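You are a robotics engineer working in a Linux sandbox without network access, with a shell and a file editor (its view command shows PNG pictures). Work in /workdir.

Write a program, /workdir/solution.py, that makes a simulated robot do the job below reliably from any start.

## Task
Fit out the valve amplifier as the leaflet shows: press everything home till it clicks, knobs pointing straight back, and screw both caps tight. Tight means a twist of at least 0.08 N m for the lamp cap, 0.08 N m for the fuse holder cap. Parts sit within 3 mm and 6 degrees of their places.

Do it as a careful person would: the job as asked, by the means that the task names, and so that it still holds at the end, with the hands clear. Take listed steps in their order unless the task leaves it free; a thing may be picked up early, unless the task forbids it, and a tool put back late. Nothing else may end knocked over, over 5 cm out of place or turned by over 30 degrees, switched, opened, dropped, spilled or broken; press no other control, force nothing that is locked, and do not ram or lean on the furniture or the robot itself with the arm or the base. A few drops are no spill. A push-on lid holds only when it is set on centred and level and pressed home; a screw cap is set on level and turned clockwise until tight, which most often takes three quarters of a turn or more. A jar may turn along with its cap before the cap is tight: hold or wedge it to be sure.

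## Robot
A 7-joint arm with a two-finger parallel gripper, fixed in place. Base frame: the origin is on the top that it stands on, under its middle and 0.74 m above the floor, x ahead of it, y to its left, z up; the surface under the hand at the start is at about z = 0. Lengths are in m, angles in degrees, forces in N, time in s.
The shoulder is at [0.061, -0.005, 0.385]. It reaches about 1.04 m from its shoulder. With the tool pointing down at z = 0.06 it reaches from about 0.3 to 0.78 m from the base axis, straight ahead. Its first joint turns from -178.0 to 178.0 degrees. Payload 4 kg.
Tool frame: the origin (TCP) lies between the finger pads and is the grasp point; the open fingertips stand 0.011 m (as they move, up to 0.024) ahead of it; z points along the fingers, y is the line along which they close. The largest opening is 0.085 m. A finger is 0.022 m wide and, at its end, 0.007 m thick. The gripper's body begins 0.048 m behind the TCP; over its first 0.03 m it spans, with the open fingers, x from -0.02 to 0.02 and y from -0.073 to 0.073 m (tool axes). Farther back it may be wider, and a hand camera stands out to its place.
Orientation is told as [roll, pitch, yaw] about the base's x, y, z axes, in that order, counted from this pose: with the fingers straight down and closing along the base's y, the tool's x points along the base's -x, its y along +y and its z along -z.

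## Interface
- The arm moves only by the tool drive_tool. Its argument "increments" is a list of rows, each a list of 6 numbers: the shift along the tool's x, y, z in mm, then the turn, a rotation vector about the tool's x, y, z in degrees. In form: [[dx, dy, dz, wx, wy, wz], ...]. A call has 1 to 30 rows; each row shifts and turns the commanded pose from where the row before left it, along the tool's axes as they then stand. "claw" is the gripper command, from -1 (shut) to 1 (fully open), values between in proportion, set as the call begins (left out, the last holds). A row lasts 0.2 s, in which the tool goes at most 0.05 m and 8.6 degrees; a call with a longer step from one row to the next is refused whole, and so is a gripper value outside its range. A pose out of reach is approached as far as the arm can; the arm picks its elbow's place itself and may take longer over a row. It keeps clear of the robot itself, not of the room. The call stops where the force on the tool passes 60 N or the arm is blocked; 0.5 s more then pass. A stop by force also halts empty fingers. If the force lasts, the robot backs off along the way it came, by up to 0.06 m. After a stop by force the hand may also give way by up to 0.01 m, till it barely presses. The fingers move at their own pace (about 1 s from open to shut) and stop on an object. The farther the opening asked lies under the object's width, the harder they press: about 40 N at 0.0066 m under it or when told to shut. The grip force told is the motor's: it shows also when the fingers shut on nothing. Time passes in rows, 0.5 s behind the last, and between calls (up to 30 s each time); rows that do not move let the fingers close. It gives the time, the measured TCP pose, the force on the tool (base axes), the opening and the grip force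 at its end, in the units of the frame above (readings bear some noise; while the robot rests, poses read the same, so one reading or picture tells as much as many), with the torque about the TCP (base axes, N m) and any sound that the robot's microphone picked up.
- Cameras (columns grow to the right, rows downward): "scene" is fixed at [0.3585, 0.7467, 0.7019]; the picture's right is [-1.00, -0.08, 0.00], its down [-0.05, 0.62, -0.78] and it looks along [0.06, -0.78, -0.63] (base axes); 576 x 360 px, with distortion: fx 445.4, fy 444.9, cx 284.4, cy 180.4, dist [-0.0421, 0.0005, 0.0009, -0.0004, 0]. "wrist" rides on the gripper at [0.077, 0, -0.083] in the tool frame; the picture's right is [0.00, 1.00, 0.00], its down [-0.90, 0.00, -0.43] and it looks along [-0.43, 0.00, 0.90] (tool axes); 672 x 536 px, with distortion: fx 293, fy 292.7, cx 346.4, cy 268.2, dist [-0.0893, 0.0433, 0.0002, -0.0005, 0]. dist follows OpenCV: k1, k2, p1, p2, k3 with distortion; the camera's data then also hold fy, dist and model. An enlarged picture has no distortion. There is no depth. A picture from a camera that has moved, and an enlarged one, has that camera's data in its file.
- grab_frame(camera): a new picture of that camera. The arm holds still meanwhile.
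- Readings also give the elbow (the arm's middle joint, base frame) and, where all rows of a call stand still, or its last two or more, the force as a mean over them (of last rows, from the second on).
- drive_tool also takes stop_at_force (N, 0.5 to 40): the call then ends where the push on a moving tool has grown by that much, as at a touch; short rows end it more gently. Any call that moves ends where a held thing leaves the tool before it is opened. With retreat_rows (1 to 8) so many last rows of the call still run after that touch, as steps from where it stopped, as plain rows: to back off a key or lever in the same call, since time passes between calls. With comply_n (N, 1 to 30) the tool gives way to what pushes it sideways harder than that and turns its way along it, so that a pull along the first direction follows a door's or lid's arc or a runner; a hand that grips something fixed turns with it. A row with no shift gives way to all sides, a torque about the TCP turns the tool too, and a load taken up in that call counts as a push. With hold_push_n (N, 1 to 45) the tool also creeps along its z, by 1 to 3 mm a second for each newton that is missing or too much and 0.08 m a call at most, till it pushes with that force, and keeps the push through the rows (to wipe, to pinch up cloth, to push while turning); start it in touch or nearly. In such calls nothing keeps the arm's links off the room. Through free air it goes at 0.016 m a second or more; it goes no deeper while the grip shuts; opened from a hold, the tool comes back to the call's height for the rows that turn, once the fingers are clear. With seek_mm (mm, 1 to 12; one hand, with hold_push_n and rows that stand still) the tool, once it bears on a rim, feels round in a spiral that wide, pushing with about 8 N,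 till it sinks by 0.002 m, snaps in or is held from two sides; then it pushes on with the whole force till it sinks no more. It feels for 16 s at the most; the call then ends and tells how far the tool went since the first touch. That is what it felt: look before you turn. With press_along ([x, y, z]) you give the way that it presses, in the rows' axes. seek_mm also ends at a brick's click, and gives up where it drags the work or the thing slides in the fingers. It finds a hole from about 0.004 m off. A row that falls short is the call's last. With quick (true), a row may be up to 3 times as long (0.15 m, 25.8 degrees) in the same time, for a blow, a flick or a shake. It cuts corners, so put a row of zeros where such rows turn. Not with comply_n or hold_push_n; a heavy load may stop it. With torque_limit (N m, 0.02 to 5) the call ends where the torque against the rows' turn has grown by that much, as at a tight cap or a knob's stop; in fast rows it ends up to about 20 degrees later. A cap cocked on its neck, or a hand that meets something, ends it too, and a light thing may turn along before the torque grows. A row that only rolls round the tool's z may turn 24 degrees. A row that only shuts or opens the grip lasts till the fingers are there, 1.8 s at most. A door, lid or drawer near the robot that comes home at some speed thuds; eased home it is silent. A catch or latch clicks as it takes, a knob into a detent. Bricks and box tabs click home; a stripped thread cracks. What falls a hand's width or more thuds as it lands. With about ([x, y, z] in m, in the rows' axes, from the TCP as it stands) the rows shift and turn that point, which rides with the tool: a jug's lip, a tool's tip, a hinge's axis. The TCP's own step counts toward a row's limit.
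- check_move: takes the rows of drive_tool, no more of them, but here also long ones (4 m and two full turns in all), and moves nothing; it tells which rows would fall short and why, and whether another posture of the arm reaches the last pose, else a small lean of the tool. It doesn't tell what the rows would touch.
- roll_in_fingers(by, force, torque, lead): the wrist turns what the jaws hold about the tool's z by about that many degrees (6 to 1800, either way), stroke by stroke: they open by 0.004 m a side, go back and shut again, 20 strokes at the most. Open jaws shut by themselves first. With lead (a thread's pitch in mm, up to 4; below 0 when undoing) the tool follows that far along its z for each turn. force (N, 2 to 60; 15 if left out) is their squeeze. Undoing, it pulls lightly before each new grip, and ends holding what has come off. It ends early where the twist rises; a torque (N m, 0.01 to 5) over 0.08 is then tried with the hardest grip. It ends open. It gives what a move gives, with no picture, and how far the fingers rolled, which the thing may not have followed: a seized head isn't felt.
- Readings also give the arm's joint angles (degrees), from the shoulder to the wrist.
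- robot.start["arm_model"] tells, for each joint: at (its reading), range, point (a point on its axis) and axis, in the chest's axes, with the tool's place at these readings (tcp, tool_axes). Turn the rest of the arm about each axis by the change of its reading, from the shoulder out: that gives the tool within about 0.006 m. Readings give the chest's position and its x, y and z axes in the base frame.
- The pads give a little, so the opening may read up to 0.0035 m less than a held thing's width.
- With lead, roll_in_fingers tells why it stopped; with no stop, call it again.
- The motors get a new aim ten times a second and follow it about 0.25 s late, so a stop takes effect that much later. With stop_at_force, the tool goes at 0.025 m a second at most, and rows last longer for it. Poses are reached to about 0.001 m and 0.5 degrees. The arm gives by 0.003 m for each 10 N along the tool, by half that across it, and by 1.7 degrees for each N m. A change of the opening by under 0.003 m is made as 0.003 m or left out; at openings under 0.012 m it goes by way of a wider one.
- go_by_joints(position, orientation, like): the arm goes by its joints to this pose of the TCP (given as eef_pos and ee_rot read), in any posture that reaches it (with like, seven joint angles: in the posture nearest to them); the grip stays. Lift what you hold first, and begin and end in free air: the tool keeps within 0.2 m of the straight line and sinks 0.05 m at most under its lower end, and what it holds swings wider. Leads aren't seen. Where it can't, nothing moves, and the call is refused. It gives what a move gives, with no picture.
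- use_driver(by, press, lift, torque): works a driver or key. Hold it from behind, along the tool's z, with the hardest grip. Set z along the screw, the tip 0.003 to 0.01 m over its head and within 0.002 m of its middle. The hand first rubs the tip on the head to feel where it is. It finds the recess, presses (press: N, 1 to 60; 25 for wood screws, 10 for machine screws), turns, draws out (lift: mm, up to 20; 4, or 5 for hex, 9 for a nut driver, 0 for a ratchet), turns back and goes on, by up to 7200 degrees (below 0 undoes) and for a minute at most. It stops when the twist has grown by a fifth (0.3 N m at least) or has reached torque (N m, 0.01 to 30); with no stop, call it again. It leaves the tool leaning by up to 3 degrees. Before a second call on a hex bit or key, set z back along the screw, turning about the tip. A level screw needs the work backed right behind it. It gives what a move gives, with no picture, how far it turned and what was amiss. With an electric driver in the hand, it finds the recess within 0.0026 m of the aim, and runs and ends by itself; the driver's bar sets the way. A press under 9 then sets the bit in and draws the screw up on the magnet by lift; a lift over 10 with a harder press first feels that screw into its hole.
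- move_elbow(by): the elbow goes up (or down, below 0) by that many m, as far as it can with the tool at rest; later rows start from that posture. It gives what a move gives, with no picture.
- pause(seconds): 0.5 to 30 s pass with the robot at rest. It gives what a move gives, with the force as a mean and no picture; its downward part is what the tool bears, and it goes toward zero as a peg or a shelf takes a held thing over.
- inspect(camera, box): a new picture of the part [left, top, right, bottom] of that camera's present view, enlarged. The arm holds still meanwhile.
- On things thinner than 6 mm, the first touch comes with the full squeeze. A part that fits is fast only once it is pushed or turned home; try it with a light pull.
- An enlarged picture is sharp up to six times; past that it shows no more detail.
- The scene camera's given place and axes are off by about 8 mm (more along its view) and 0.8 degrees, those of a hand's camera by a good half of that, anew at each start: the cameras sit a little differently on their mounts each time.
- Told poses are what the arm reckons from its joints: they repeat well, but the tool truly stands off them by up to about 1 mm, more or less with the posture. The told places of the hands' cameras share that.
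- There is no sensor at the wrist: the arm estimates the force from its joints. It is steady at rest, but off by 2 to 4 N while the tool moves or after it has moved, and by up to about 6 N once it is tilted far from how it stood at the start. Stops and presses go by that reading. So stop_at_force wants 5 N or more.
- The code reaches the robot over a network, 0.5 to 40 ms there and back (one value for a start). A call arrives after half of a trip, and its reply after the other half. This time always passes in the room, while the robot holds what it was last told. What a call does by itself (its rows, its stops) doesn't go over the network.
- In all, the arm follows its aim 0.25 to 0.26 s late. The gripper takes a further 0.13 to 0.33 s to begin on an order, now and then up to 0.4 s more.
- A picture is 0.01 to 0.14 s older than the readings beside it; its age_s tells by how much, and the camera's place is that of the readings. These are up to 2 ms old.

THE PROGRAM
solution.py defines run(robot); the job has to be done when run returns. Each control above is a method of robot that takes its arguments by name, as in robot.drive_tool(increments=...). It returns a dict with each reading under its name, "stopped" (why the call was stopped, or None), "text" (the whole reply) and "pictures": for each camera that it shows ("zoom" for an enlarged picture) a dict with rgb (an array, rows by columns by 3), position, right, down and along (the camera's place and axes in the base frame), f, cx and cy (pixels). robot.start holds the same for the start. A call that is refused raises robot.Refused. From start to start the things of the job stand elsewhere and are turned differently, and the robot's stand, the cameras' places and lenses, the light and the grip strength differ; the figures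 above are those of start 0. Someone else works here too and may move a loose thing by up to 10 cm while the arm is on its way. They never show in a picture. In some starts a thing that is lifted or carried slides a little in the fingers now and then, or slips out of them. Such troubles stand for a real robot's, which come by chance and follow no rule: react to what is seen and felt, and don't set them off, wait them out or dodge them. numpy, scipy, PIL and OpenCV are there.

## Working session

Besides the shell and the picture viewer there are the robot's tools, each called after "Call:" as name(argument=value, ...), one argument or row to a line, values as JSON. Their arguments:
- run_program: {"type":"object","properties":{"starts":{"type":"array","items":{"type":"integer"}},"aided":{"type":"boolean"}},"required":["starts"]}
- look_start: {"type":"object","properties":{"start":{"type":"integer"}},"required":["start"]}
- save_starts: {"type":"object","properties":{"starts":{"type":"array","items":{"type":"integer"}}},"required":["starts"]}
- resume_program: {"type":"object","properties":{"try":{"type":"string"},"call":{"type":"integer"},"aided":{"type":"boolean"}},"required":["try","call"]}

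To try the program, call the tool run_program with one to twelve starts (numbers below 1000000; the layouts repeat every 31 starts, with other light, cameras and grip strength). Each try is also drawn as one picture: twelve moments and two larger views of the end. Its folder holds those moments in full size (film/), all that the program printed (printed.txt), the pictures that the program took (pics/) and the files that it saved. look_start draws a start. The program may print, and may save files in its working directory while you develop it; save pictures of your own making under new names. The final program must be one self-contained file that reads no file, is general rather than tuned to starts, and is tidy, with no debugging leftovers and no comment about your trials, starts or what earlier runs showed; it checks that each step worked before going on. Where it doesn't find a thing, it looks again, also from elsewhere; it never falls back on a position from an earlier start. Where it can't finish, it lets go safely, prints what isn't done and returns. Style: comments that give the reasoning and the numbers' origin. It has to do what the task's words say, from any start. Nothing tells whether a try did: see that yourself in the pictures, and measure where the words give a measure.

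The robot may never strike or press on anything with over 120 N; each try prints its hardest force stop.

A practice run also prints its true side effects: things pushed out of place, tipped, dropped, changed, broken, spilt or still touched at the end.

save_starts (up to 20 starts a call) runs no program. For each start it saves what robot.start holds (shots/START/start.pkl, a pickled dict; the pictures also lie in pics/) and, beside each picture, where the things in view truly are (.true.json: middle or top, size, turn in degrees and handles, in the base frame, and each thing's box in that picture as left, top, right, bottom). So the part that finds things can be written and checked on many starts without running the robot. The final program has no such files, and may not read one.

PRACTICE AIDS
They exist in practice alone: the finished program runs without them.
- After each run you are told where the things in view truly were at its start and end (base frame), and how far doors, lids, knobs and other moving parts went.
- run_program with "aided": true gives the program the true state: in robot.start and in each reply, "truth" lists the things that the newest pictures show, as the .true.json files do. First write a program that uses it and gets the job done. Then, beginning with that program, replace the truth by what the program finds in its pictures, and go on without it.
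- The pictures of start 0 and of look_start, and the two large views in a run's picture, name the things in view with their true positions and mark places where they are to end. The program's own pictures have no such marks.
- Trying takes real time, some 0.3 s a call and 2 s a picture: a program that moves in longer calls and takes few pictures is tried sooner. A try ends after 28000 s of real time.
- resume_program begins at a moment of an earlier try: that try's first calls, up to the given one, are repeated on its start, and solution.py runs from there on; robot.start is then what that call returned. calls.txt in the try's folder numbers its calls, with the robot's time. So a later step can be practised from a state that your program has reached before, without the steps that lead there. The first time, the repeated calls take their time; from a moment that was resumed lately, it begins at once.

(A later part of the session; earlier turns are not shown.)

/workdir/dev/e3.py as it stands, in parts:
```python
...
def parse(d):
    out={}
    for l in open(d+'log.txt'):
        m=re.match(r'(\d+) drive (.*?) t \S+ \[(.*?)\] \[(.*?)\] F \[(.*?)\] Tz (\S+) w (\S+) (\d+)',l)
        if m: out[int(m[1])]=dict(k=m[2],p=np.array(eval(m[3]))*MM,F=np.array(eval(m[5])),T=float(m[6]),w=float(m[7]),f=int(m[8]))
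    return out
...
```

```bash
cd /workdir; ls; wc -l src/*.py; cat build.sh
```

```text
build.sh
dev
pics
runs
shots
solution.py
src
start0
view
   167 src/10_geometry.py
   129 src/20_robot.py
   132 src/25_pictures.py
   182 src/30_things.py
   169 src/35_parts.py
   253 src/40_vision.py
   117 src/50_arm.py
    98 src/55_bench.py
   303 src/57_finding.py
   149 src/60_motion.py
   353 src/65_grips.py
   247 src/70_survey.py
   339 src/80_handling.py
   140 src/90_job.py
  2778 total
#!/bin/bash
cd /workdir; cat src/*.py > dev/sol.py; [ "$1" = "-n" ] || cat src/*.py "$@" > solution.py
```

```bash
cd /workdir; ./build.sh dev/dev.py; python3 -c "import ast;ast.parse(open('solution.py').read())"; cat src/10_* src/20_* src/25_*
```

```text
import collections
import contextlib
import functools
import itertools
from dataclasses import dataclass, field

import cv2
import numpy as np
from scipy.spatial.transform import Rotation

MM = 1e-3
X, Y, UP = np.eye(3)
POINTING_DOWN = np.diag([-1.0, 1.0, -1.0])  # the tool's axes at roll = pitch = yaw = 0


class Trouble(Exception):
    """A step did not work out. Around `place`, if given, things may not be as they were."""

    def __init__(self, what, place=None):
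        super().__init__(what)
        self.place = place


class Dropped(Trouble):
    """The part in the hand has slipped out."""


class Hopeless(Exception):
    """The job cannot be finished."""


# --------------------------------------------------------------------------------------
# Geometry. Lengths are in m and angles in degrees, save in tables marked as mm.
# --------------------------------------------------------------------------------------

def dot(a, b):
    return np.einsum("...i,...i->...", a, b)


def norm(v):
    return np.sqrt(dot(v, v))


def unit(v):
    v = np.asarray(v, float)
    return v / np.maximum(norm(v), 1e-12)[..., None]


def apply(rot, v):
    return np.einsum("...ij,...j->...i", rot, v)


def turn(rotvec):
    """Rotation matrices for rotation vectors, in any array shape."""
    rotvec = np.array(rotvec, float)
    flat = Rotation.from_rotvec(rotvec.reshape(-1, 3), degrees=True).as_matrix()
    return flat.reshape(rotvec.shape + (3,))


def about(axis, angle):
    """Rotation matrices about one unit axis, for an array of angles."""
    angle = np.radians(angle)[..., None, None]
    cross = np.cross(np.eye(3), axis)
    return np.eye(3) + np.sin(angle) * cross + (1 - np.cos(angle)) * (cross @ cross)


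def rotvec_of(rot):
    return Rotation.from_matrix(rot).as_rotvec(degrees=True)


def heading(angle):
    a = np.radians(angle)
    return np.stack([np.cos(a), np.sin(a), 0 * a], -1)


def bearing(v):
    v = np.asarray(v)
    return np.degrees(np.arctan2(v[..., 1], v[..., 0]))


def wrap(angle):
    return (angle + 180) % 360 - 180


def angle_between(a, b):
    return np.degrees(np.arccos(np.clip(dot(unit(a), unit(b)), -1, 1)))


def frame_along(axis):
    """Axes whose z is `axis`; x and y stay as near the base's as a plain tilt leaves them."""
    side = np.cross(UP, axis)
    side = np.where(norm(side)[..., None] < 1e-9, X, side)
    return turn(unit(side) * angle_between(UP, axis)[..., None])


def least_turn(a, b):
    """The smallest rotation that takes one direction into another."""
    return turn(unit(np.cross(a, b)) * angle_between(a, b))


def grid(*axes):
    """All combinations of the given values, one flat array for each argument."""
    return [a.ravel() for a in np.meshgrid(*[np.asarray(a, float) for a in axes], indexing="ij")]


class Pose:
    """A place and its axes, or an array of them."""

    def __init__(self, pos=(0, 0, 0), rot=np.eye(3)):
        pos, rot = np.asarray(pos, float), np.asarray(rot, float)
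        shape = np.broadcast_shapes(pos.shape[:-1], rot.shape[:-2])
        self.pos = np.broadcast_to(pos, shape + (3,))
        self.rot = np.broadcast_to(rot, shape + (3, 3))

    def __matmul__(self, other):
        return Pose(self.pos + apply(self.rot, other.pos), self.rot @ other.rot)

    def __getitem__(self, index):
        return Pose(self.pos[index], self.rot[index])

    def __len__(self):
        return len(self.pos)

    def __bool__(self):
        return True

    @property
    def axis(self):
        return self.rot[..., 2]

    @property
    def yaw(self):
        return bearing(self.rot[..., 0])

    def inverse(self):
        back = np.swapaxes(self.rot, -1, -2)
        return Pose(-apply(back, self.pos), back)

    def shifted(self, by):
        return Pose(self.pos + by, self.rot)

    def turned(self, rot, pivot):
        return Pose(pivot + apply(rot, self.pos - pivot), rot @ self.rot)

    def place(self, points):
        """Points given in these axes, in the outer ones (for an array of poses: pose by point)."""
        points = np.asarray(points, float)
        pos = self.pos if points.ndim == 1 else self.pos[..., None, :]
        return points @ np.swapaxes(self.rot, -1, -2) + pos

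    def local(self, points):
        return (points - self.pos) @ self.rot

    def toward(self, other, share):
        """Poses at these shares of the straight way to another pose."""
        share = np.asarray(share, float)[..., None]
        return Pose(self.pos + share * (other.pos - self.pos),
                    self.rot @ turn(share * rotvec_of(self.rot.T @ other.rot)))


HALF_TURN = Pose(rot=about(UP, 180.0))


def level_pose(x, y, z, yaw):
    return Pose(np.stack(np.broadcast_arrays(x, y, z), -1), about(UP, yaw))


# --------------------------------------------------------------------------------------
# The arm's links and the hand's shape
# --------------------------------------------------------------------------------------

# Link lengths and sideways offsets follow from the joint axes in robot.start["arm_model"].
SHOULDER = np.array([0.060, 0.0, 0.385])
UPPER_ARM, FOREARM, WRIST_TO_TCP = 0.4208, 0.3143, 0.3098
SHOULDER_ASIDE, ELBOW_ASIDE = -0.0118, 0.0128
# The joints' ranges, less some room for corrections. The elbow (joint 4, 145 degrees) keeps
# the wrist 0.245 m from the shoulder, so places near the base need a leaning tool.
JOINT_LIMIT = np.array([150, 118, 165, 142, 160, 110, 165])
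BEFORE_POST = 106  # joint 1: any farther to the left, the arm gets behind the post on its foot plate


def tool_pose(q):
    """The tool's pose at these joint angles."""
    q = np.moveaxis(np.asarray(q, float), -1, 0)
    shoulder = about(UP, q[0]) @ about(Y, q[1])
    upper = shoulder @ about(UP, -q[2])
    fore = upper @ about(Y, q[3])
    rot = fore @ about(UP, -q[4]) @ about(Y, q[5]) @ about(UP, 180 - q[6])
    return Pose(SHOULDER + SHOULDER_ASIDE * shoulder[..., 1] + upper @ [0, ELBOW_ASIDE, UPPER_ARM]
                + FOREARM * fore[..., 2] + WRIST_TO_TCP * rot[..., 2], rot)


def all_postures(tool, swivels):
    """Joint angles for tool poses: (pose, choice, joint), with joint 3 at each of `swivels` and
    the wrist bent either way; and how awkward each is (infinite where it is out of range)."""
    wrist = (tool.pos - WRIST_TO_TCP * tool.axis - SHOULDER)[..., None, :]
    s3, c3 = np.sin(np.radians(swivels)), np.cos(np.radians(swivels))
    # The wrist's distance from the shoulder is a * cos(q4) + b * sin(q4) + a constant.
    a, b = 2 * UPPER_ARM * FOREARM, -2 * SHOULDER_ASIDE * FOREARM * s3
    rest = (dot(wrist, wrist) - UPPER_ARM ** 2 - FOREARM ** 2 - SHOULDER_ASIDE ** 2
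            - ELBOW_ASIDE ** 2 - 2 * SHOULDER_ASIDE * ELBOW_ASIDE * c3)
    q4 = np.arctan2(b, a) + np.arccos(np.clip(rest / np.hypot(a, b), -1, 1))
    ahead = FOREARM * np.sin(q4) * c3 + ELBOW_ASIDE * s3
    aside = SHOULDER_ASIDE + ELBOW_ASIDE * c3 - FOREARM * np.sin(q4) * s3
    out = np.sqrt(np.maximum(dot(wrist[..., :2], wrist[..., :2]) - aside ** 2, 0))
    q1 = bearing(wrist) - np.degrees(np.arctan2(aside, out))
    q2 = np.degrees(np.arctan2(out, wrist[..., 2])
                    - np.arctan2(ahead, UPPER_ARM + FOREARM * np.cos(q4)))
    q3, q4 = swivels + 0 * q4, np.degrees(q4)
    fore = about(UP, q1) @ about(Y, q2) @ about(UP, -q3) @ about(Y, q4)
    m = np.swapaxes(fore, -1, -2) @ tool.rot[..., None, :, :]
    q5, q6 = -bearing(m[..., 2]), angle_between(m[..., 2], UP)
    q7 = 180 - np.degrees(np.arctan2(m[..., 2, 1], -m[..., 2, 0]))
    q = wrap(np.concatenate([np.stack([q1, q2, q3, q4, q5, q6, q7], -1),
                             np.stack([q1, q2, q3, q4, q5 + 180, -q6, q7 + 180], -1)], -2))
    # A straight wrist is harmless while joint 6 can still pitch the tool (joint 5 near 0).
    nimble = np.hypot(np.sin(np.radians(q[..., 5])), 0.4 * np.cos(np.radians(q[..., 4])))
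    room = JOINT_LIMIT - np.abs(q)
    cost = ((q[..., 2] / 40) ** 2 + (q[..., 4] / 110) ** 2 + 4 * np.maximum(0, 0.4 - nimble)
            # Rows rarely bend the wrist backward by much, nor backward and aside at once.
            + (np.minimum(q[..., 5] + 30, 0) / 50) ** 2 + (q[..., 5] < 0) * (q[..., 4] / 65) ** 2
            + (np.maximum(0, 1 - room[..., 3:] / [6, 25, 25, 25]) ** 2).sum(-1))
    fine = ((room > 0).all(-1) & (q[..., 0] < BEFORE_POST) & (q[..., 3] > 15) & (nimble > 0.2)
            & (np.tile(out, 2) > 0.05))
    return q, np.where(fine, cost, np.inf)


def posture(tool, near=None):
    """The handiest joint angles for tool poses, and their cost; `near` favours like angles."""
    q, cost = all_postures(tool, np.array([0, 5, -5, 11, -11, 19, -19, 29, -29, 41, -41, 55, -55.]))
    if near is not None:
        cost = cost + norm((q - near) * [1, 1, 1, 1, 1, 1, 0.4]) / 60
    best = cost.argmin(-1)[..., None]
    return (np.take_along_axis(q, best[..., None], -2)[..., 0, :],
            np.take_along_axis(cost, best, -1)[..., 0])


def tip_reach(width):
    """How far the fingertips stand ahead of the TCP: they swing on links 57.5 mm long, which
    gives the 11 mm (open) to 24 mm (nearly shut) that the robot's description names."""
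    return np.sqrt(0.0575 ** 2 - (width / 2 - 0.0057) ** 2) - 0.033


def hand_blocks(width):
    """The hand as convex blocks: (corners in the tool's frame, spacing of test points).
    Sizes in mm, from the robot's description and from pictures of the hand."""
    gap, tip = width / 2 / MM, tip_reach(width) / MM
    swing = np.arcsin(37 / 57.5) - np.arcsin((gap - 5.7) / 57.5)
    knuckle_y, knuckle_z = 30.6 + 31.8 * np.cos(swing - 0.13), -83.5 + 31.8 * np.sin(swing - 0.13)
    finger = [  # two cross-sections each: (half width in x, least y, greatest y, z); spacing
        ((11, gap, gap + 7, tip), (11, gap, gap + 7.5, tip - 11), 3.7),
        ((11, gap, gap + 12, tip - 11), (11, gap, gap + 15, tip - 34), 6),
        ((14, gap, gap + 17, tip - 34), (14, gap + 2, gap + 31, tip - 46), 8),
        ((20, gap + 1, gap + 14, tip - 41), (20, 6, 22, -78), 11),
        ((14, gap + 18, gap + 31, tip - 48), (14, knuckle_y - 7, knuckle_y + 9, knuckle_z - 6), 11)]
    blocks = []
    for (near, far, spacing), side in itertools.product(finger, (1, -1)):
        blocks.append(([(x * half, side * y, z) for half, low, high, z in (near, far)
                        for y in (low, high) for x in (-1, 1)], spacing))
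    for (xs, ys, zs), spacing in [
            (((-20, 20), (-42, 42), (-62, -90)), 13),     # palm
            (((-36, 36), (-38, 38), (-80, -140)), 16),    # the gripper's round base
            (((-54, -36), (-16, 16), (-84, -120)), 12),   # plug opposite the camera
            (((36, 66), (-8, 8), (-88, -118)), 14),       # camera's bracket
            (((62, 99), (-15, 15), (-76, -113)), 12),     # camera
            (((36, 76), (-47, 47), (-140, -182)), 20)]:   # housing on the wrist
        blocks.append(([(x, y, z) for z in zs for y in ys for x in xs], spacing))
    return [(np.array(corners, float) * MM, spacing * MM) for corners, spacing in blocks]


def clustered(balls, size=20):
    """Balls (x, y, z, radius) in compact groups of equal size, by halving again and again."""
    if len(balls) <= size:
        return np.resize(balls, (1, size, 4))
    balls = balls[balls[:, np.ptp(balls[:, :3], axis=0).argmax()].argsort()]
    half = size * -(-len(balls) // (2 * size))
    return np.concatenate([clustered(balls[:half], size), clustered(balls[half:], size)])


@functools.lru_cache(64)
def hand_balls(width):
    """Groups of balls that cover the hand and the wrist, for tests of clearance.
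    Coarser blocks get larger balls, so that nothing slips through between them."""
    balls = []
    for corners, spacing in hand_blocks(width):
        cube = corners.reshape(2, 2, 2, 3)
        counts = [int(np.ceil(norm(np.diff(cube, axis=k)).max() / spacing)) + 1 for k in range(3)]
        shares = np.stack(grid(*[np.linspace(0, 1, n) for n in counts]), -1)
        shares = shares[((shares == 0) | (shares == 1)).any(1)]
        weights = [np.stack([1 - s, s], -1) for s in shares.T]
        points = np.einsum("na,nb,nc,abcd->nd", *weights, cube)
        balls.append(np.c_[points, np.full(len(points), max(0, spacing - 4 * MM) / 4)])
    wrist = [(0, 0, -z, 0.048) for z in np.arange(0.16, 0.28, 0.025)] + [(0, 0, -WRIST_TO_TCP, 0.075)]
    return np.concatenate([clustered(np.vstack(balls)), clustered(np.array(wrist))])


# --------------------------------------------------------------------------------------
# Pictures
# --------------------------------------------------------------------------------------

# The wrist camera as it is told, in the tool's frame (columns: right, down, along).
CAMERA_MOUNT = Pose([0.077, 0, -0.083], about(Y, -25.47) @ about(UP, 90))

# Colours are judged after the chassis's cream plate has been balanced to PLATE_RGB. A hue is
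# 100 * log(red / green) and 100 * log(blue / green); shade moves it along the line given here.
PLATE_RGB = np.array([175, 170, 137])
HUES = {"grey": ((-7, 4), (5, -12)), "brass": ((10, -62), (38, -160)), "rust": ((40, -42), (55, -65)),
        "red": ((75, 0), (170, 0)), "bench": ((13, -32), (40, -88)), "rack": ((18, -19), (33, -48)),
        "felt": ((-19, -22), (-45, -17)), "cloth": ((-21, 24), (-65, 70)),
        "maroon": ((28, 0), (55, -15)), "plate": ((3, -24), (8, -32))}
GREY, BRASS, RUST, RED, WOOD, BLACK, CLOTH = range(7)  # a picture's tints; wood is bench or rack
HUE_RANGE = 170


@functools.cache
def hue_table():
    """For each hue, how like it is to each of HUES (0 to 1)."""
    steps = np.arange(-HUE_RANGE, HUE_RANGE + 1)
    hues = np.stack(np.meshgrid(steps, steps, indexing="ij"), -1)[:, :, None]
    start, end = np.moveaxis(np.array(list(HUES.values()), float), 1, 0)
    share = np.clip(dot(hues - start, end - start) / dot(end - start, end - start), 0, 1)
    likeness = np.exp(-norm(hues - start - share[..., None] * (end - start)) / 3)
    return (likeness / likeness.sum(-1, keepdims=True)).astype(np.float32)


def sample(image, px):
    """Bilinear samples of an image at pixel places of any array shape; 0 outside it."""
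    flat = px.reshape(-1, 2).astype(np.float32)
    padded = np.zeros((-(-max(len(flat), 1) // 256) * 256, 2), np.float32)
    padded[:len(flat)] = flat
    values = cv2.remap(image, padded.reshape(-1, 256, 2), None, cv2.INTER_LINEAR)
    return values.reshape(len(padded), -1)[:len(flat)].reshape(px.shape[:-1] + image.shape[2:])


@dataclass
class Calibration:
    mount_error: Pose = field(default_factory=Pose)  # takes the told camera pose to the true one
    plate_rgb: tuple = tuple(PLATE_RGB)              # the plate's colour in today's light

    def balanced(self, rgb):
        return (rgb * (PLATE_RGB / self.plate_rgb)).astype(np.float32)

    def likeness(self, rgb):
        """How like each of HUES these colours are."""
        logs = 100 * np.log(self.balanced(rgb) + 5)  # the 5 keeps grain from colouring dark places
        red, blue = (np.clip(logs[..., k] - logs[..., 1], -HUE_RANGE, HUE_RANGE).round().astype(int)
                     for k in (0, 2))
        return hue_table()[red + HUE_RANGE, blue + HUE_RANGE]


class Picture:
    """A picture from the wrist camera, taken with the fingers `width` apart. What it shows
    within `margin` of the fingers is not used."""

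    def __init__(self, data, calibration, width, margin=3 * MM):
        self.rgb, self.calibration = np.asarray(data["rgb"]), calibration
        axes = np.stack([data["right"], data["down"], data["along"]], -1)
        self.told = Pose(data["position"], Rotation.from_matrix(axes).as_matrix())
        self.tool = self.told @ CAMERA_MOUNT.inverse()
        self.focal = np.array([data["f"], data.get("fy", data["f"])])
        self.centre = np.array([data["cx"], data["cy"]]) - 0.5  # told from the pixels' corners
        self.dist = np.array(data.get("dist", np.zeros(5)), float)
        self.size = np.array(self.rgb.shape[1::-1])
        hand = self.covered([self.tool.place(corners) for corners, _ in hand_blocks(width)[:12]], margin)
        self.open = np.pad(255 * (1 - hand)[4:-4, 4:-4], 4)
        tone = self.tone()
        dx, dy = (cv2.Sobel(tone, -1, *order, scale=1 / 8) for order in ((1, 0), (0, 1)))
        self.tensor = np.dstack([dot(dx, dx), dot(dx, dy), dot(dy, dy)])
        self.grain = max(float(np.median(np.sqrt(self.tensor[..., 0] + self.tensor[..., 2]))), 0.03)

    @property
    def pose(self):
        return self.told @ self.calibration.mount_error

    def tone(self):
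        """The square root of the brightness, which evens out edges in shade and in glare."""
        return cv2.GaussianBlur(np.sqrt(self.rgb.astype(np.float32)), (0, 0), 0.7)

    def tints(self):
        """For each pixel, how much it has of each tint (0 to 255)."""
        rgb = cv2.GaussianBlur(self.rgb.astype(np.float32), (0, 0), 0.8)
        like = self.calibration.likeness(rgb)
        black = like[..., GREY] * np.clip((85 - self.calibration.balanced(rgb)[..., 1]) / 30, 0, 1)
        bench, rack, cloth = (like[..., list(HUES).index(hue)] for hue in ("bench", "rack", "cloth"))
        return (255 * np.dstack([like[..., :WOOD], bench + rack, black, cloth])).astype(np.uint8)

    def cloth(self):
        """The pixels that show the cloth, but for a border of two."""
        smooth = cv2.GaussianBlur(self.tints[..., CLOTH], (0, 0), 1.3)
        return cv2.erode((smooth > 165).astype(np.uint8), np.ones((5, 5)))

    def veiled(self, points):
        """Which of these points of a part have the cloth in front of them."""
        return sample(self.cloth, self.project(points)) > 0

    def project(self, points, pose=None):
        local = (pose or self.pose).local(points)
        xy = np.clip(local[..., :2] / np.maximum(local[..., 2:], 1e-3), -3, 3)
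        if self.dist.any():
            k1, k2, p1, p2 = self.dist[:4]
            r2 = np.minimum(dot(xy, xy), 3)[..., None]
            xy = xy * (1 + k1 * r2 + k2 * r2 ** 2 + 2 * (xy @ [p2, p1])[..., None]) + r2 * [p2, p1]
        return xy * self.focal + self.centre

    def pixel_size(self, point):
        return self.pose.local(point)[..., 2] / self.focal[0]

    def covered(self, bodies, margin):
        """Which pixels show one of these convex bodies, each given by its corners."""
        mask = np.zeros(self.rgb.shape[:2], np.uint8)
        for corners in bodies:
            points = (corners[:, None] + margin * np.vstack([np.eye(3), -np.eye(3)])).reshape(-1, 3)
            px = self.project(points[self.pose.local(points)[:, 2] > 5 * MM])
            if len(px) > 2:
                cv2.fillConvexPoly(mask, cv2.convexHull(px.round().astype(np.int32)), 1)
        return mask

    def shows(self, px):
        return sample(self.open, px) == 255

    def colours(self, points):
        """The colours of those points that lie in the picture."""
        px = self.project(points)
        return sample(self.rgb, px[self.shows(px)])
```

```bash
cd /workdir; cat src/30_* src/35_*
```

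```text
# --------------------------------------------------------------------------------------
# Solids, for tests of clearance and of sight
# --------------------------------------------------------------------------------------

def outside(*gaps):
    """Signed distance from the gaps to a solid's faces along its own axes."""
    return (np.sqrt(sum(np.maximum(gap, 0) ** 2 for gap in gaps))
            + np.minimum(functools.reduce(np.maximum, gaps), 0))


def coordinates(pose, points):
    """The x, y and z of points in a pose's axes, as three arrays."""
    local = pose.rot.T @ points.reshape(-1, 3).T - (pose.pos @ pose.rot)[:, None]
    return local.reshape((3,) + points.shape[:-1])


class Box:
    def __init__(self, frame, low, high):
        """`low` and `high` are opposite corners in the frame's axes, in mm."""
        low, high = np.array(low) * MM, np.array(high) * MM
        self.pose, self.half = frame @ Pose((low + high) / 2), (high - low) / 2
        self.top = self.pose.pos[2] + self.half[2]

    def distance(self, points):
        return outside(*(np.abs(c) - half for c, half in zip(coordinates(self.pose, points), self.half)))

    def corners(self):
        return self.pose.place(np.stack(grid(*[(-1, 1)] * 3), -1) * self.half)


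class Rod:
    def __init__(self, frame, x, y, radius, low, high):
        """A cylinder along the frame's z, in mm."""
        self.pose = frame @ Pose(np.array([x, y, (low + high) / 2]) * MM)
        self.half = np.array([radius, (high - low) / 2]) * MM

    def distance(self, points):
        x, y, z = coordinates(self.pose, points)
        return outside(np.sqrt(x * x + y * y) - self.half[0], np.abs(z) - self.half[1])

    def corners(self):
        around, end = grid(range(0, 360, 30), (-1, 1))
        return self.pose.place(self.half[0] * heading(around) + np.outer(end, UP) * self.half[1])


class Turned:
    def __init__(self, frame, radii, heights):
        """A shape turned about the frame's z, in mm. Its distances are rough but right in sign."""
        self.pose, self.radii, self.heights = frame, radii * MM, heights * MM

    def distance(self, points):
        (x, y, z), half = coordinates(self.pose, points), self.heights[-1] / 2
        return outside(np.hypot(x, y) - np.interp(z, self.heights, self.radii), np.abs(z - half) - half)


def distance_to(solids, points):
    return functools.reduce(np.minimum, (solid.distance(points) for solid in solids),
                            np.full(points.shape[:-1], np.inf))


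def clearance(solids, poses, groups, enough=15 * MM, hopeless=-np.inf):
    """The least gap between the solids and groups of balls that ride with each of the poses.
    Gaps above `enough` or below `hopeless` are not worked out exactly."""
    gaps = np.full(len(poses), enough)
    if not len(poses):
        return gaps
    middles = groups[..., :3].mean(1)
    spans = (norm(groups[..., :3] - middles[:, None]) + groups[..., 3]).max(1)
    middles, centre = poses.place(middles), poses.pos.mean(0)
    low, high = middles.min(0), middles.max(0)  # of each group over all poses
    for solid in sorted(solids, key=lambda solid: solid.distance(centre)):
        near = np.flatnonzero(solid.distance((low + high) / 2) - norm(high - low) / 2 - spans < enough)
        open_poses = np.flatnonzero(gaps > hopeless)
        if len(near) and len(open_poses):
            rough = solid.distance(middles[open_poses[:, None], near])
            gaps[open_poses] = np.minimum(gaps[open_poses], (rough + spans[near]).min(1))
            pose, group = np.nonzero(rough - spans[near] < gaps[open_poses, None])
            pose, group = open_poses[pose], near[group]
            exact = solid.distance(poses[pose].place(groups[group, :, :3])) - groups[group, :, 3]
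            np.minimum.at(gaps, pose, exact.min(1))
    return gaps


def in_sight(solids, points, eye):
    """Whether no solid stands between the points and the eye. Low things hide only what is close."""
    steps = np.array([2.5, 4, 6, 9, 13, 18, 24, 31, 40, 50, 62, 76]) * MM
    way = points[:, None] + unit(eye - points)[:, None] * steps[:, None]
    middle = way.reshape(-1, 3).mean(0)
    span = norm(way - middle).max()
    return distance_to([s for s in solids if s.distance(middle) < span], way).min(1) > -0.3 * MM


# --------------------------------------------------------------------------------------
# The things of the job. All sizes are in mm, measured in pictures from several sides.
# --------------------------------------------------------------------------------------

def ring(x, y, z, radius, spacing):
    """Points and tangents of a level circle, given in mm."""
    out = heading(np.linspace(0, 360, max(12, int(2 * np.pi * radius / spacing)), endpoint=False))
    return (np.array([x, y, z]) + radius * out) * MM, np.cross(UP, out)


def rectangle(x, y, z, length, width, spacing):
    """Points and tangents of a level rectangle about (x, y), given in mm."""
    points, tangents = [], []
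    for along, across, run, off in ((X, Y, length, width), (Y, X, width, length)):
        steps = np.linspace(2 - run / 2, run / 2 - 2, max(2, int(run / spacing)))[:, None]
        for side in (-1, 1):
            points.append(np.array([x, y, z]) + steps * along + side * off / 2 * across)
            tangents.append(np.tile(along, (len(steps), 1)))
    return np.vstack(points) * MM, np.vstack(tangents)


def joined(edges):
    return tuple(np.vstack(column) for column in zip(*edges))


@dataclass(eq=False)
class Fixture:
    """Something that stands on the bench and holds parts. Its frame lies on the bench top."""
    name: str
    hue: str      # of its main face
    top: float    # height of its main face
    size: tuple   # length and width
    edges: tuple  # points and tangents of the edges that pictures show
    boxes: list = field(default_factory=list)  # (low corner, high corner)
    rods: list = field(default_factory=list)   # (x, y, radius, bottom, top)

    def slabs(self, pose):
        x, y = np.array(self.size) / 2
        return [Box(pose, *box) for box in [((-x, -y, 0), (x, y, self.top))] + self.boxes]

    def solids(self, pose):
        return self.slabs(pose) + [Rod(pose, *rod) for rod in self.rods]

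    def face(self, pose):
        """Points all over the main face."""
        x, y = grid(*[np.arange(8 - side / 2, side / 2 - 7, 6) for side in self.size])
        return pose.place(np.c_[x, y, 0 * x + self.top] * MM)


# The chassis: x runs from the GAIN end to the FUSE end, y to the back (the transformers' side).
SHAFTS = [(-155 + 44 * i, -68) for i in range(6)]
PREAMP_SOCKETS = [(-150, -2), (-95, -2), (-40, -2)]
BIG_SOCKETS = [(25, -2), (87, -2), (150, -2)]
LAMP_HOLDER, FUSE_HOLDER = (115, -68), (162, -68)
CHASSIS = Fixture(
    "chassis", "plate", 52, (380, 200),
    joined([rectangle(0, 0, 52, 372, 192, 5)]
           + [ring(*at, *zr, 3) for at in PREAMP_SOCKETS for zr in ((52, 16.4), (70, 11.8))]
           + [ring(*at, *zr, 3) for at in BIG_SOCKETS for zr in ((52, 20), (64.4, 16), (62.8, 10.4))]
           + [ring(*at, 63.6, 3, 2) for at in SHAFTS]
           + [ring(*LAMP_HOLDER, *zr, 3) for zr in ((58, 11), (66, 8), (64.8, 5.2))]
           + [ring(*FUSE_HOLDER, *zr, 3) for zr in ((52, 10.5), (68, 10.5), (76, 7))]
           + [ring(-60, 68, 101.6, 16.4, 3)]
           + [ring(x, y, 52.5, 3, 2) for x in (-180, 180) for y in (-90, 90)]),
    boxes=[((-18, 47, 52), (48, 94, 108)), ((85, 44, 52), (165, 96, 114))],
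    rods=([(*at, 12.3, 52, 70) for at in PREAMP_SOCKETS] + [(*at, 16, 52, 64.5) for at in BIG_SOCKETS]
          + [(*at, 3, 52, 65) for at in SHAFTS] + [(-60, 68, 16.5, 52, 102)]
          + [(*LAMP_HOLDER, 11, 52, 58), (*LAMP_HOLDER, 8, 52, 66),
             (*FUSE_HOLDER, 10.5, 52, 68), (*FUSE_HOLDER, 7, 52, 76)]))

# The felt tray, with a drilled block for the fuse and the bulb at its front.
FUSE_HOLE, BULB_HOLE = (30, -72), (70, -72)
TRAY = Fixture("tray", "felt", 8, (196, 186),
               joined([rectangle(0, 0, 8, 192, 182, 4), rectangle(50, -72, 18, 76, 28, 3)]),
               boxes=[((12, -86, 8), (88, -58, 18))])

# The wooden rack for the valves, with the small holes at its front.
SMALL_HOLES = [(x, -32) for x in (-60, 0, 60)]
LARGE_HOLES = [(x, 30) for x in (-60, 0, 60)]
RACK = Fixture("rack", "rack", 20, (176, 124), rectangle(0, 0, 20, 176, 124, 3))

# The leaflet stands behind the chassis and leans back. Its frame is at the middle of its foot.
LEAFLET_FACE, LEAFLET_HALF, LEAFLET_HEIGHT = Pose(rot=about(X, -28.4)), 210, 301


def leaflet_solid(pose, margin):
    return Box(pose @ LEAFLET_FACE, (-LEAFLET_HALF - margin, -margin, 0),
               (LEAFLET_HALF + margin, 60 + margin, LEAFLET_HEIGHT + margin / 4))


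def contour(profile, spacing):
    """Points along a turned shape's profile, with their normals: radius, height, outward, upward."""
    corners, points = np.array(profile, float), []
    for a, b in zip(corners, corners[1:]):
        count = int(np.ceil(norm(b - a) / spacing))
        points += [(*(a + (b - a) * (k + 0.5) / count), *(unit(b - a)[::-1] * [1, -1])) for k in range(count)]
    return np.array(points)


def creases(profile, spacing):
    """Points and tangents of a profile's blunt corners, and the normals of the faces on either side."""
    corners, rings = np.array(profile, float), [np.zeros((4, 0, 3))]
    for a, b, c in zip(corners, corners[1:], corners[2:]):
        if 0.5 < unit(b - a) @ unit(c - b) < 0.99:
            points, tangents = ring(0, 0, b[1], b[0], spacing)
            rings.append([points, tangents, *(rise * np.cross(tangents, UP) - run * UP
                                              for run, rise in (unit(b - a), unit(c - b)))])
    return np.concatenate(rings, 1)


@dataclass(eq=False)
class Kind:
    """A kind of part. All are turned shapes; a part's frame has its origin at the foot (the end
    that goes in) and z toward the top. A knob's x is its pointer."""
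    name: str
    profile: list  # (radius, height) from the foot to the top
    rims: list     # (radius, height) of the circles that show as edges
    bands: list    # (tint, from height, to height)
    hole: tuple = None  # the rim that alone tells the ends apart, where the other end is plain black
    core: list = ()     # the profile of what is opaque, if the rest is glass
    firm: float = np.inf  # the radius beyond which it gives way to the fingers and to the bench

    def __post_init__(self):
        self.radii, self.heights = np.array(self.profile, float).T
        self.length, self.radius = self.heights[-1], self.radii.max()
        self.spacing = self.radius / 5
        self.rim_edges = joined([ring(0, 0, z, r, self.spacing) for r, z in self.rims])
        outlines = [profile for profile in (self.profile, self.core) if profile]
        flanks = np.vstack([contour(profile, self.spacing) for profile in outlines])
        self.flanks = np.unique(flanks[(flanks[:, 2] > 0.3) & (flanks[:, 0] > 0)], axis=0)
        self.creases = np.concatenate([creases(profile, self.spacing) for profile in outlines], 1)
        skin = []  # points and normals all over the surface, and the band that each is in
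        for r, z, outward, upward in contour([(0, 0), *self.profile, (0, self.length)], self.spacing):
            points = ring(0, 0, z, r, self.spacing)[0]
            band = next((k for k, (_, low, high) in enumerate(self.bands) if low <= z <= high), -1)
            skin.append((points, unit(points * [1, 1, 0]) * outward + UP * upward,
                         np.full((len(points), 1), band)))
        self.skin = joined(skin)
        levels = np.unique(np.r_[self.heights, np.arange(0, self.length, 7)])
        self.hull = np.vstack([ring(0, 0, z, self.radius_at(z - 1e-6, z + 1e-6), 7)[0] for z in levels])
        self.balls = clustered(np.c_[self.hull, np.zeros(len(self.hull))])

    def radius_at(self, *heights):
        return np.max([np.interp(z, self.heights, self.radii, 0, 0) for z in heights], 0)

    def firm_radius_at(self, heights):
        return np.minimum(self.radius_at(heights), self.firm)

    def solids(self, pose):
        """Cylinders that enclose the part, one from each step of the profile to the next."""
        steps = [0, *self.heights[1:][np.diff(self.heights) == 0], self.length]
        return [Rod(pose, 0, 0, self.radius_at(*np.linspace(low + 0.1, high - 0.1, 9)), low, high)
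                for low, high in zip(steps, steps[1:])]

    def shape(self, pose=Pose()):
        return Turned(pose, self.radii, self.heights)

    def opaque(self, pose):
        return Turned(pose, *np.array(self.core or self.profile, float).T)

    def edges(self, eye):
        """Points and tangents of the rims, and of the outline as an eye there sees it."""
        points, tangents, below, above = self.creases
        on_outline = dot(below, eye - points) * dot(above, eye - points) < 0
        r, z, outward, upward = self.flanks.T
        facing = (r - upward / outward * (eye[2] / MM - z)) / max(norm(eye[:2]) / MM, 1e-3)
        r, z, outward, upward, facing = (a[np.abs(facing) < 0.9, None]
                                         for a in (r, z, outward, upward, facing))
        sides = [heading(bearing(eye) + way * np.degrees(np.arccos(facing[:, 0]))) for way in (1, -1)]
        return joined([self.rim_edges, (points[on_outline], tangents[on_outline])]
                      + [((r * side + z * UP) * MM, outward * UP - upward * side) for side in sides])


def large_valve(name, top, tint):
    """These differ only in length and in the tint of the base. In the glass are a dark anode between
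    two mica discs, and a silvered dome."""
    base = [(9.8, 0), (9.8, 11), (16, 11), (16, 32)]
    return Kind(name, base + [(14.2, 32), (14.2, top - 9), (10, top - 3), (2, top)],
                [(16, 11.5), (16, 31.5), (12.6, 38.3), (12.6, top - 17.8)],
                [(tint, 11, 32), (GREY, 36, top)],
                core=base + [(0, 32), (0, 38), (7.2, 38), (7.2, top - 18), (0, top - 18), (0, top - 13.3),
                             (13.1, top - 13.3), (13.1, top - 9.3), (9.3, top - 3.8), (1, top - 1)])


KNOB = Kind("knob", [(12.2, 0), (12.2, 2.5), (10.3, 2.5), (10.1, 18)],
            [(12.2, 1.2), (10, 18)], [(BLACK, 0, 18)], firm=10.3)
FUSE = Kind("fuse", [(3.15, 0), (3.15, 32)],
            [(3.15, 0), (3.15, 6), (3.15, 26), (3.15, 32)], [(GREY, 0, 32)])
BULB = Kind("bulb", [(3.45, 0), (4.55, 1.2), (4.55, 14.7), (5.25, 17), (5.25, 23.1), (3.9, 26.2), (1.1, 27.6)],
            [(3.45, 0), (4.55, 1.2), (4.55, 14.7)], [(BRASS, 1.2, 14.2), (GREY, 15.2, 27.6)])
FUSE_CAP = Kind("fuse cap", [(10.4, 0), (10.4, 20.4)],
                [(10.4, 0), (7.3, 0), (10.2, 20.4)], [(BLACK, 0, 20.4)], hole=(7.3, 0))
LAMP_CAP = Kind("lamp cap", [(11.3, 0), (11.3, 22), (10.2, 22), (10, 24.5), (7.2, 28), (2, 30)],
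                [(11.3, 0), (8.3, 0), (10.8, 22)], [(GREY, 0, 21), (RED, 22.5, 30)])
PREAMP = Kind("preamp valve", [(6.4, 0), (6.4, 7), (10.3, 7), (10.3, 47), (7.3, 52.3), (1.5, 55)],
              [(9.1, 14.2), (9.1, 36.5), (9.4, 41)], [(GREY, 12, 55)],
              core=[(0, 12), (8.5, 12), (8.5, 14), (5.2, 14), (5.2, 36), (0, 36), (0, 41), (9.4, 41),
                    (9.4, 46.3), (6.9, 51.6), (1, 54)])
SHIELD = Kind("shield", [(14.4, 0), (14.4, 62)],
              [(14.4, 0), (14.4, 62), (6, 62)], [(GREY, 0, 62)], hole=(6, 62))
POWER, RECTIFIER = large_valve("power valve", 81, BLACK), large_valve("rectifier", 91, RUST)


@dataclass(eq=False)
class Seat:
    """A place for a part on a fixture. The heights are those of the part's foot."""
    kind: Kind
    fixture: Fixture
    at: tuple
    mouth: float  # where it begins to go in or on
    snug: float   # where it stops going by itself
    home: float   # where it ends up


# The job, in the leaflet's order. The heights were felt out with the parts in the hand.
SEATS = ([Seat(KNOB, CHASSIS, at, 65, 56.3, 55) for at in SHAFTS]
         + [Seat(FUSE, CHASSIS, FUSE_HOLDER, 76, 52, 52), Seat(BULB, CHASSIS, LAMP_HOLDER, 66, 53.3, 52),
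            Seat(FUSE_CAP, CHASSIS, FUSE_HOLDER, 84, 71, 68.7),
            Seat(LAMP_CAP, CHASSIS, LAMP_HOLDER, 78, 61.1, 58.8)]
         + [Seat(PREAMP, CHASSIS, at, 70, 59, 53) for at in PREAMP_SOCKETS]
         + [Seat(SHIELD, CHASSIS, at, 108, 62, 52.3) for at in PREAMP_SOCKETS]
         + [Seat(kind, CHASSIS, at, 64.4, 61.9, 53.3)
            for kind, at in zip((POWER, POWER, RECTIFIER), BIG_SOCKETS)])
CAPS, SLIM = (FUSE_CAP, LAMP_CAP), (FUSE, BULB)

# Where the parts are kept, unless they have toppled.
STORES = ([Seat(KNOB, TRAY, at, 8, 8, 8)
           for at in ((-68, 18), (-6, 18), (56, 18), (-56, -25), (6, -25), (68, -25))]
          + [Seat(FUSE, TRAY, FUSE_HOLE, 18, 8, 8), Seat(BULB, TRAY, BULB_HOLE, 18, 8, 8),
             Seat(FUSE_CAP, TRAY, (-22, -70), 8, 8, 8), Seat(LAMP_CAP, TRAY, (-70, -70), 8, 8, 8)]
          + [Seat(SHIELD, TRAY, (x, 68), 8, 8, 8) for x in (-65, 0, 65)]
          + [Seat(PREAMP, RACK, at, 20, 13, 13) for at in SMALL_HOLES]
          + [Seat(kind, RACK, at, 20, 9, 9) for kind, at in zip((POWER, POWER, RECTIFIER), LARGE_HOLES)])


@dataclass(eq=False)
class Part:
    kind: Kind
    pose: Pose
    seat: Seat = None      # on the chassis, once it has been put there
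    clicked: bool = False

    @property
    def middle(self):
        return self.pose.place([0, 0, self.kind.length / 2 * MM])

    @property
    def top(self):
        return self.pose.place([0, 0, self.kind.length * MM])

    @property
    def lying(self):
        return abs(self.pose.axis[2]) < 0.7

    @property
    def upright(self):
        return self.pose.axis[2] >= 0.7
```

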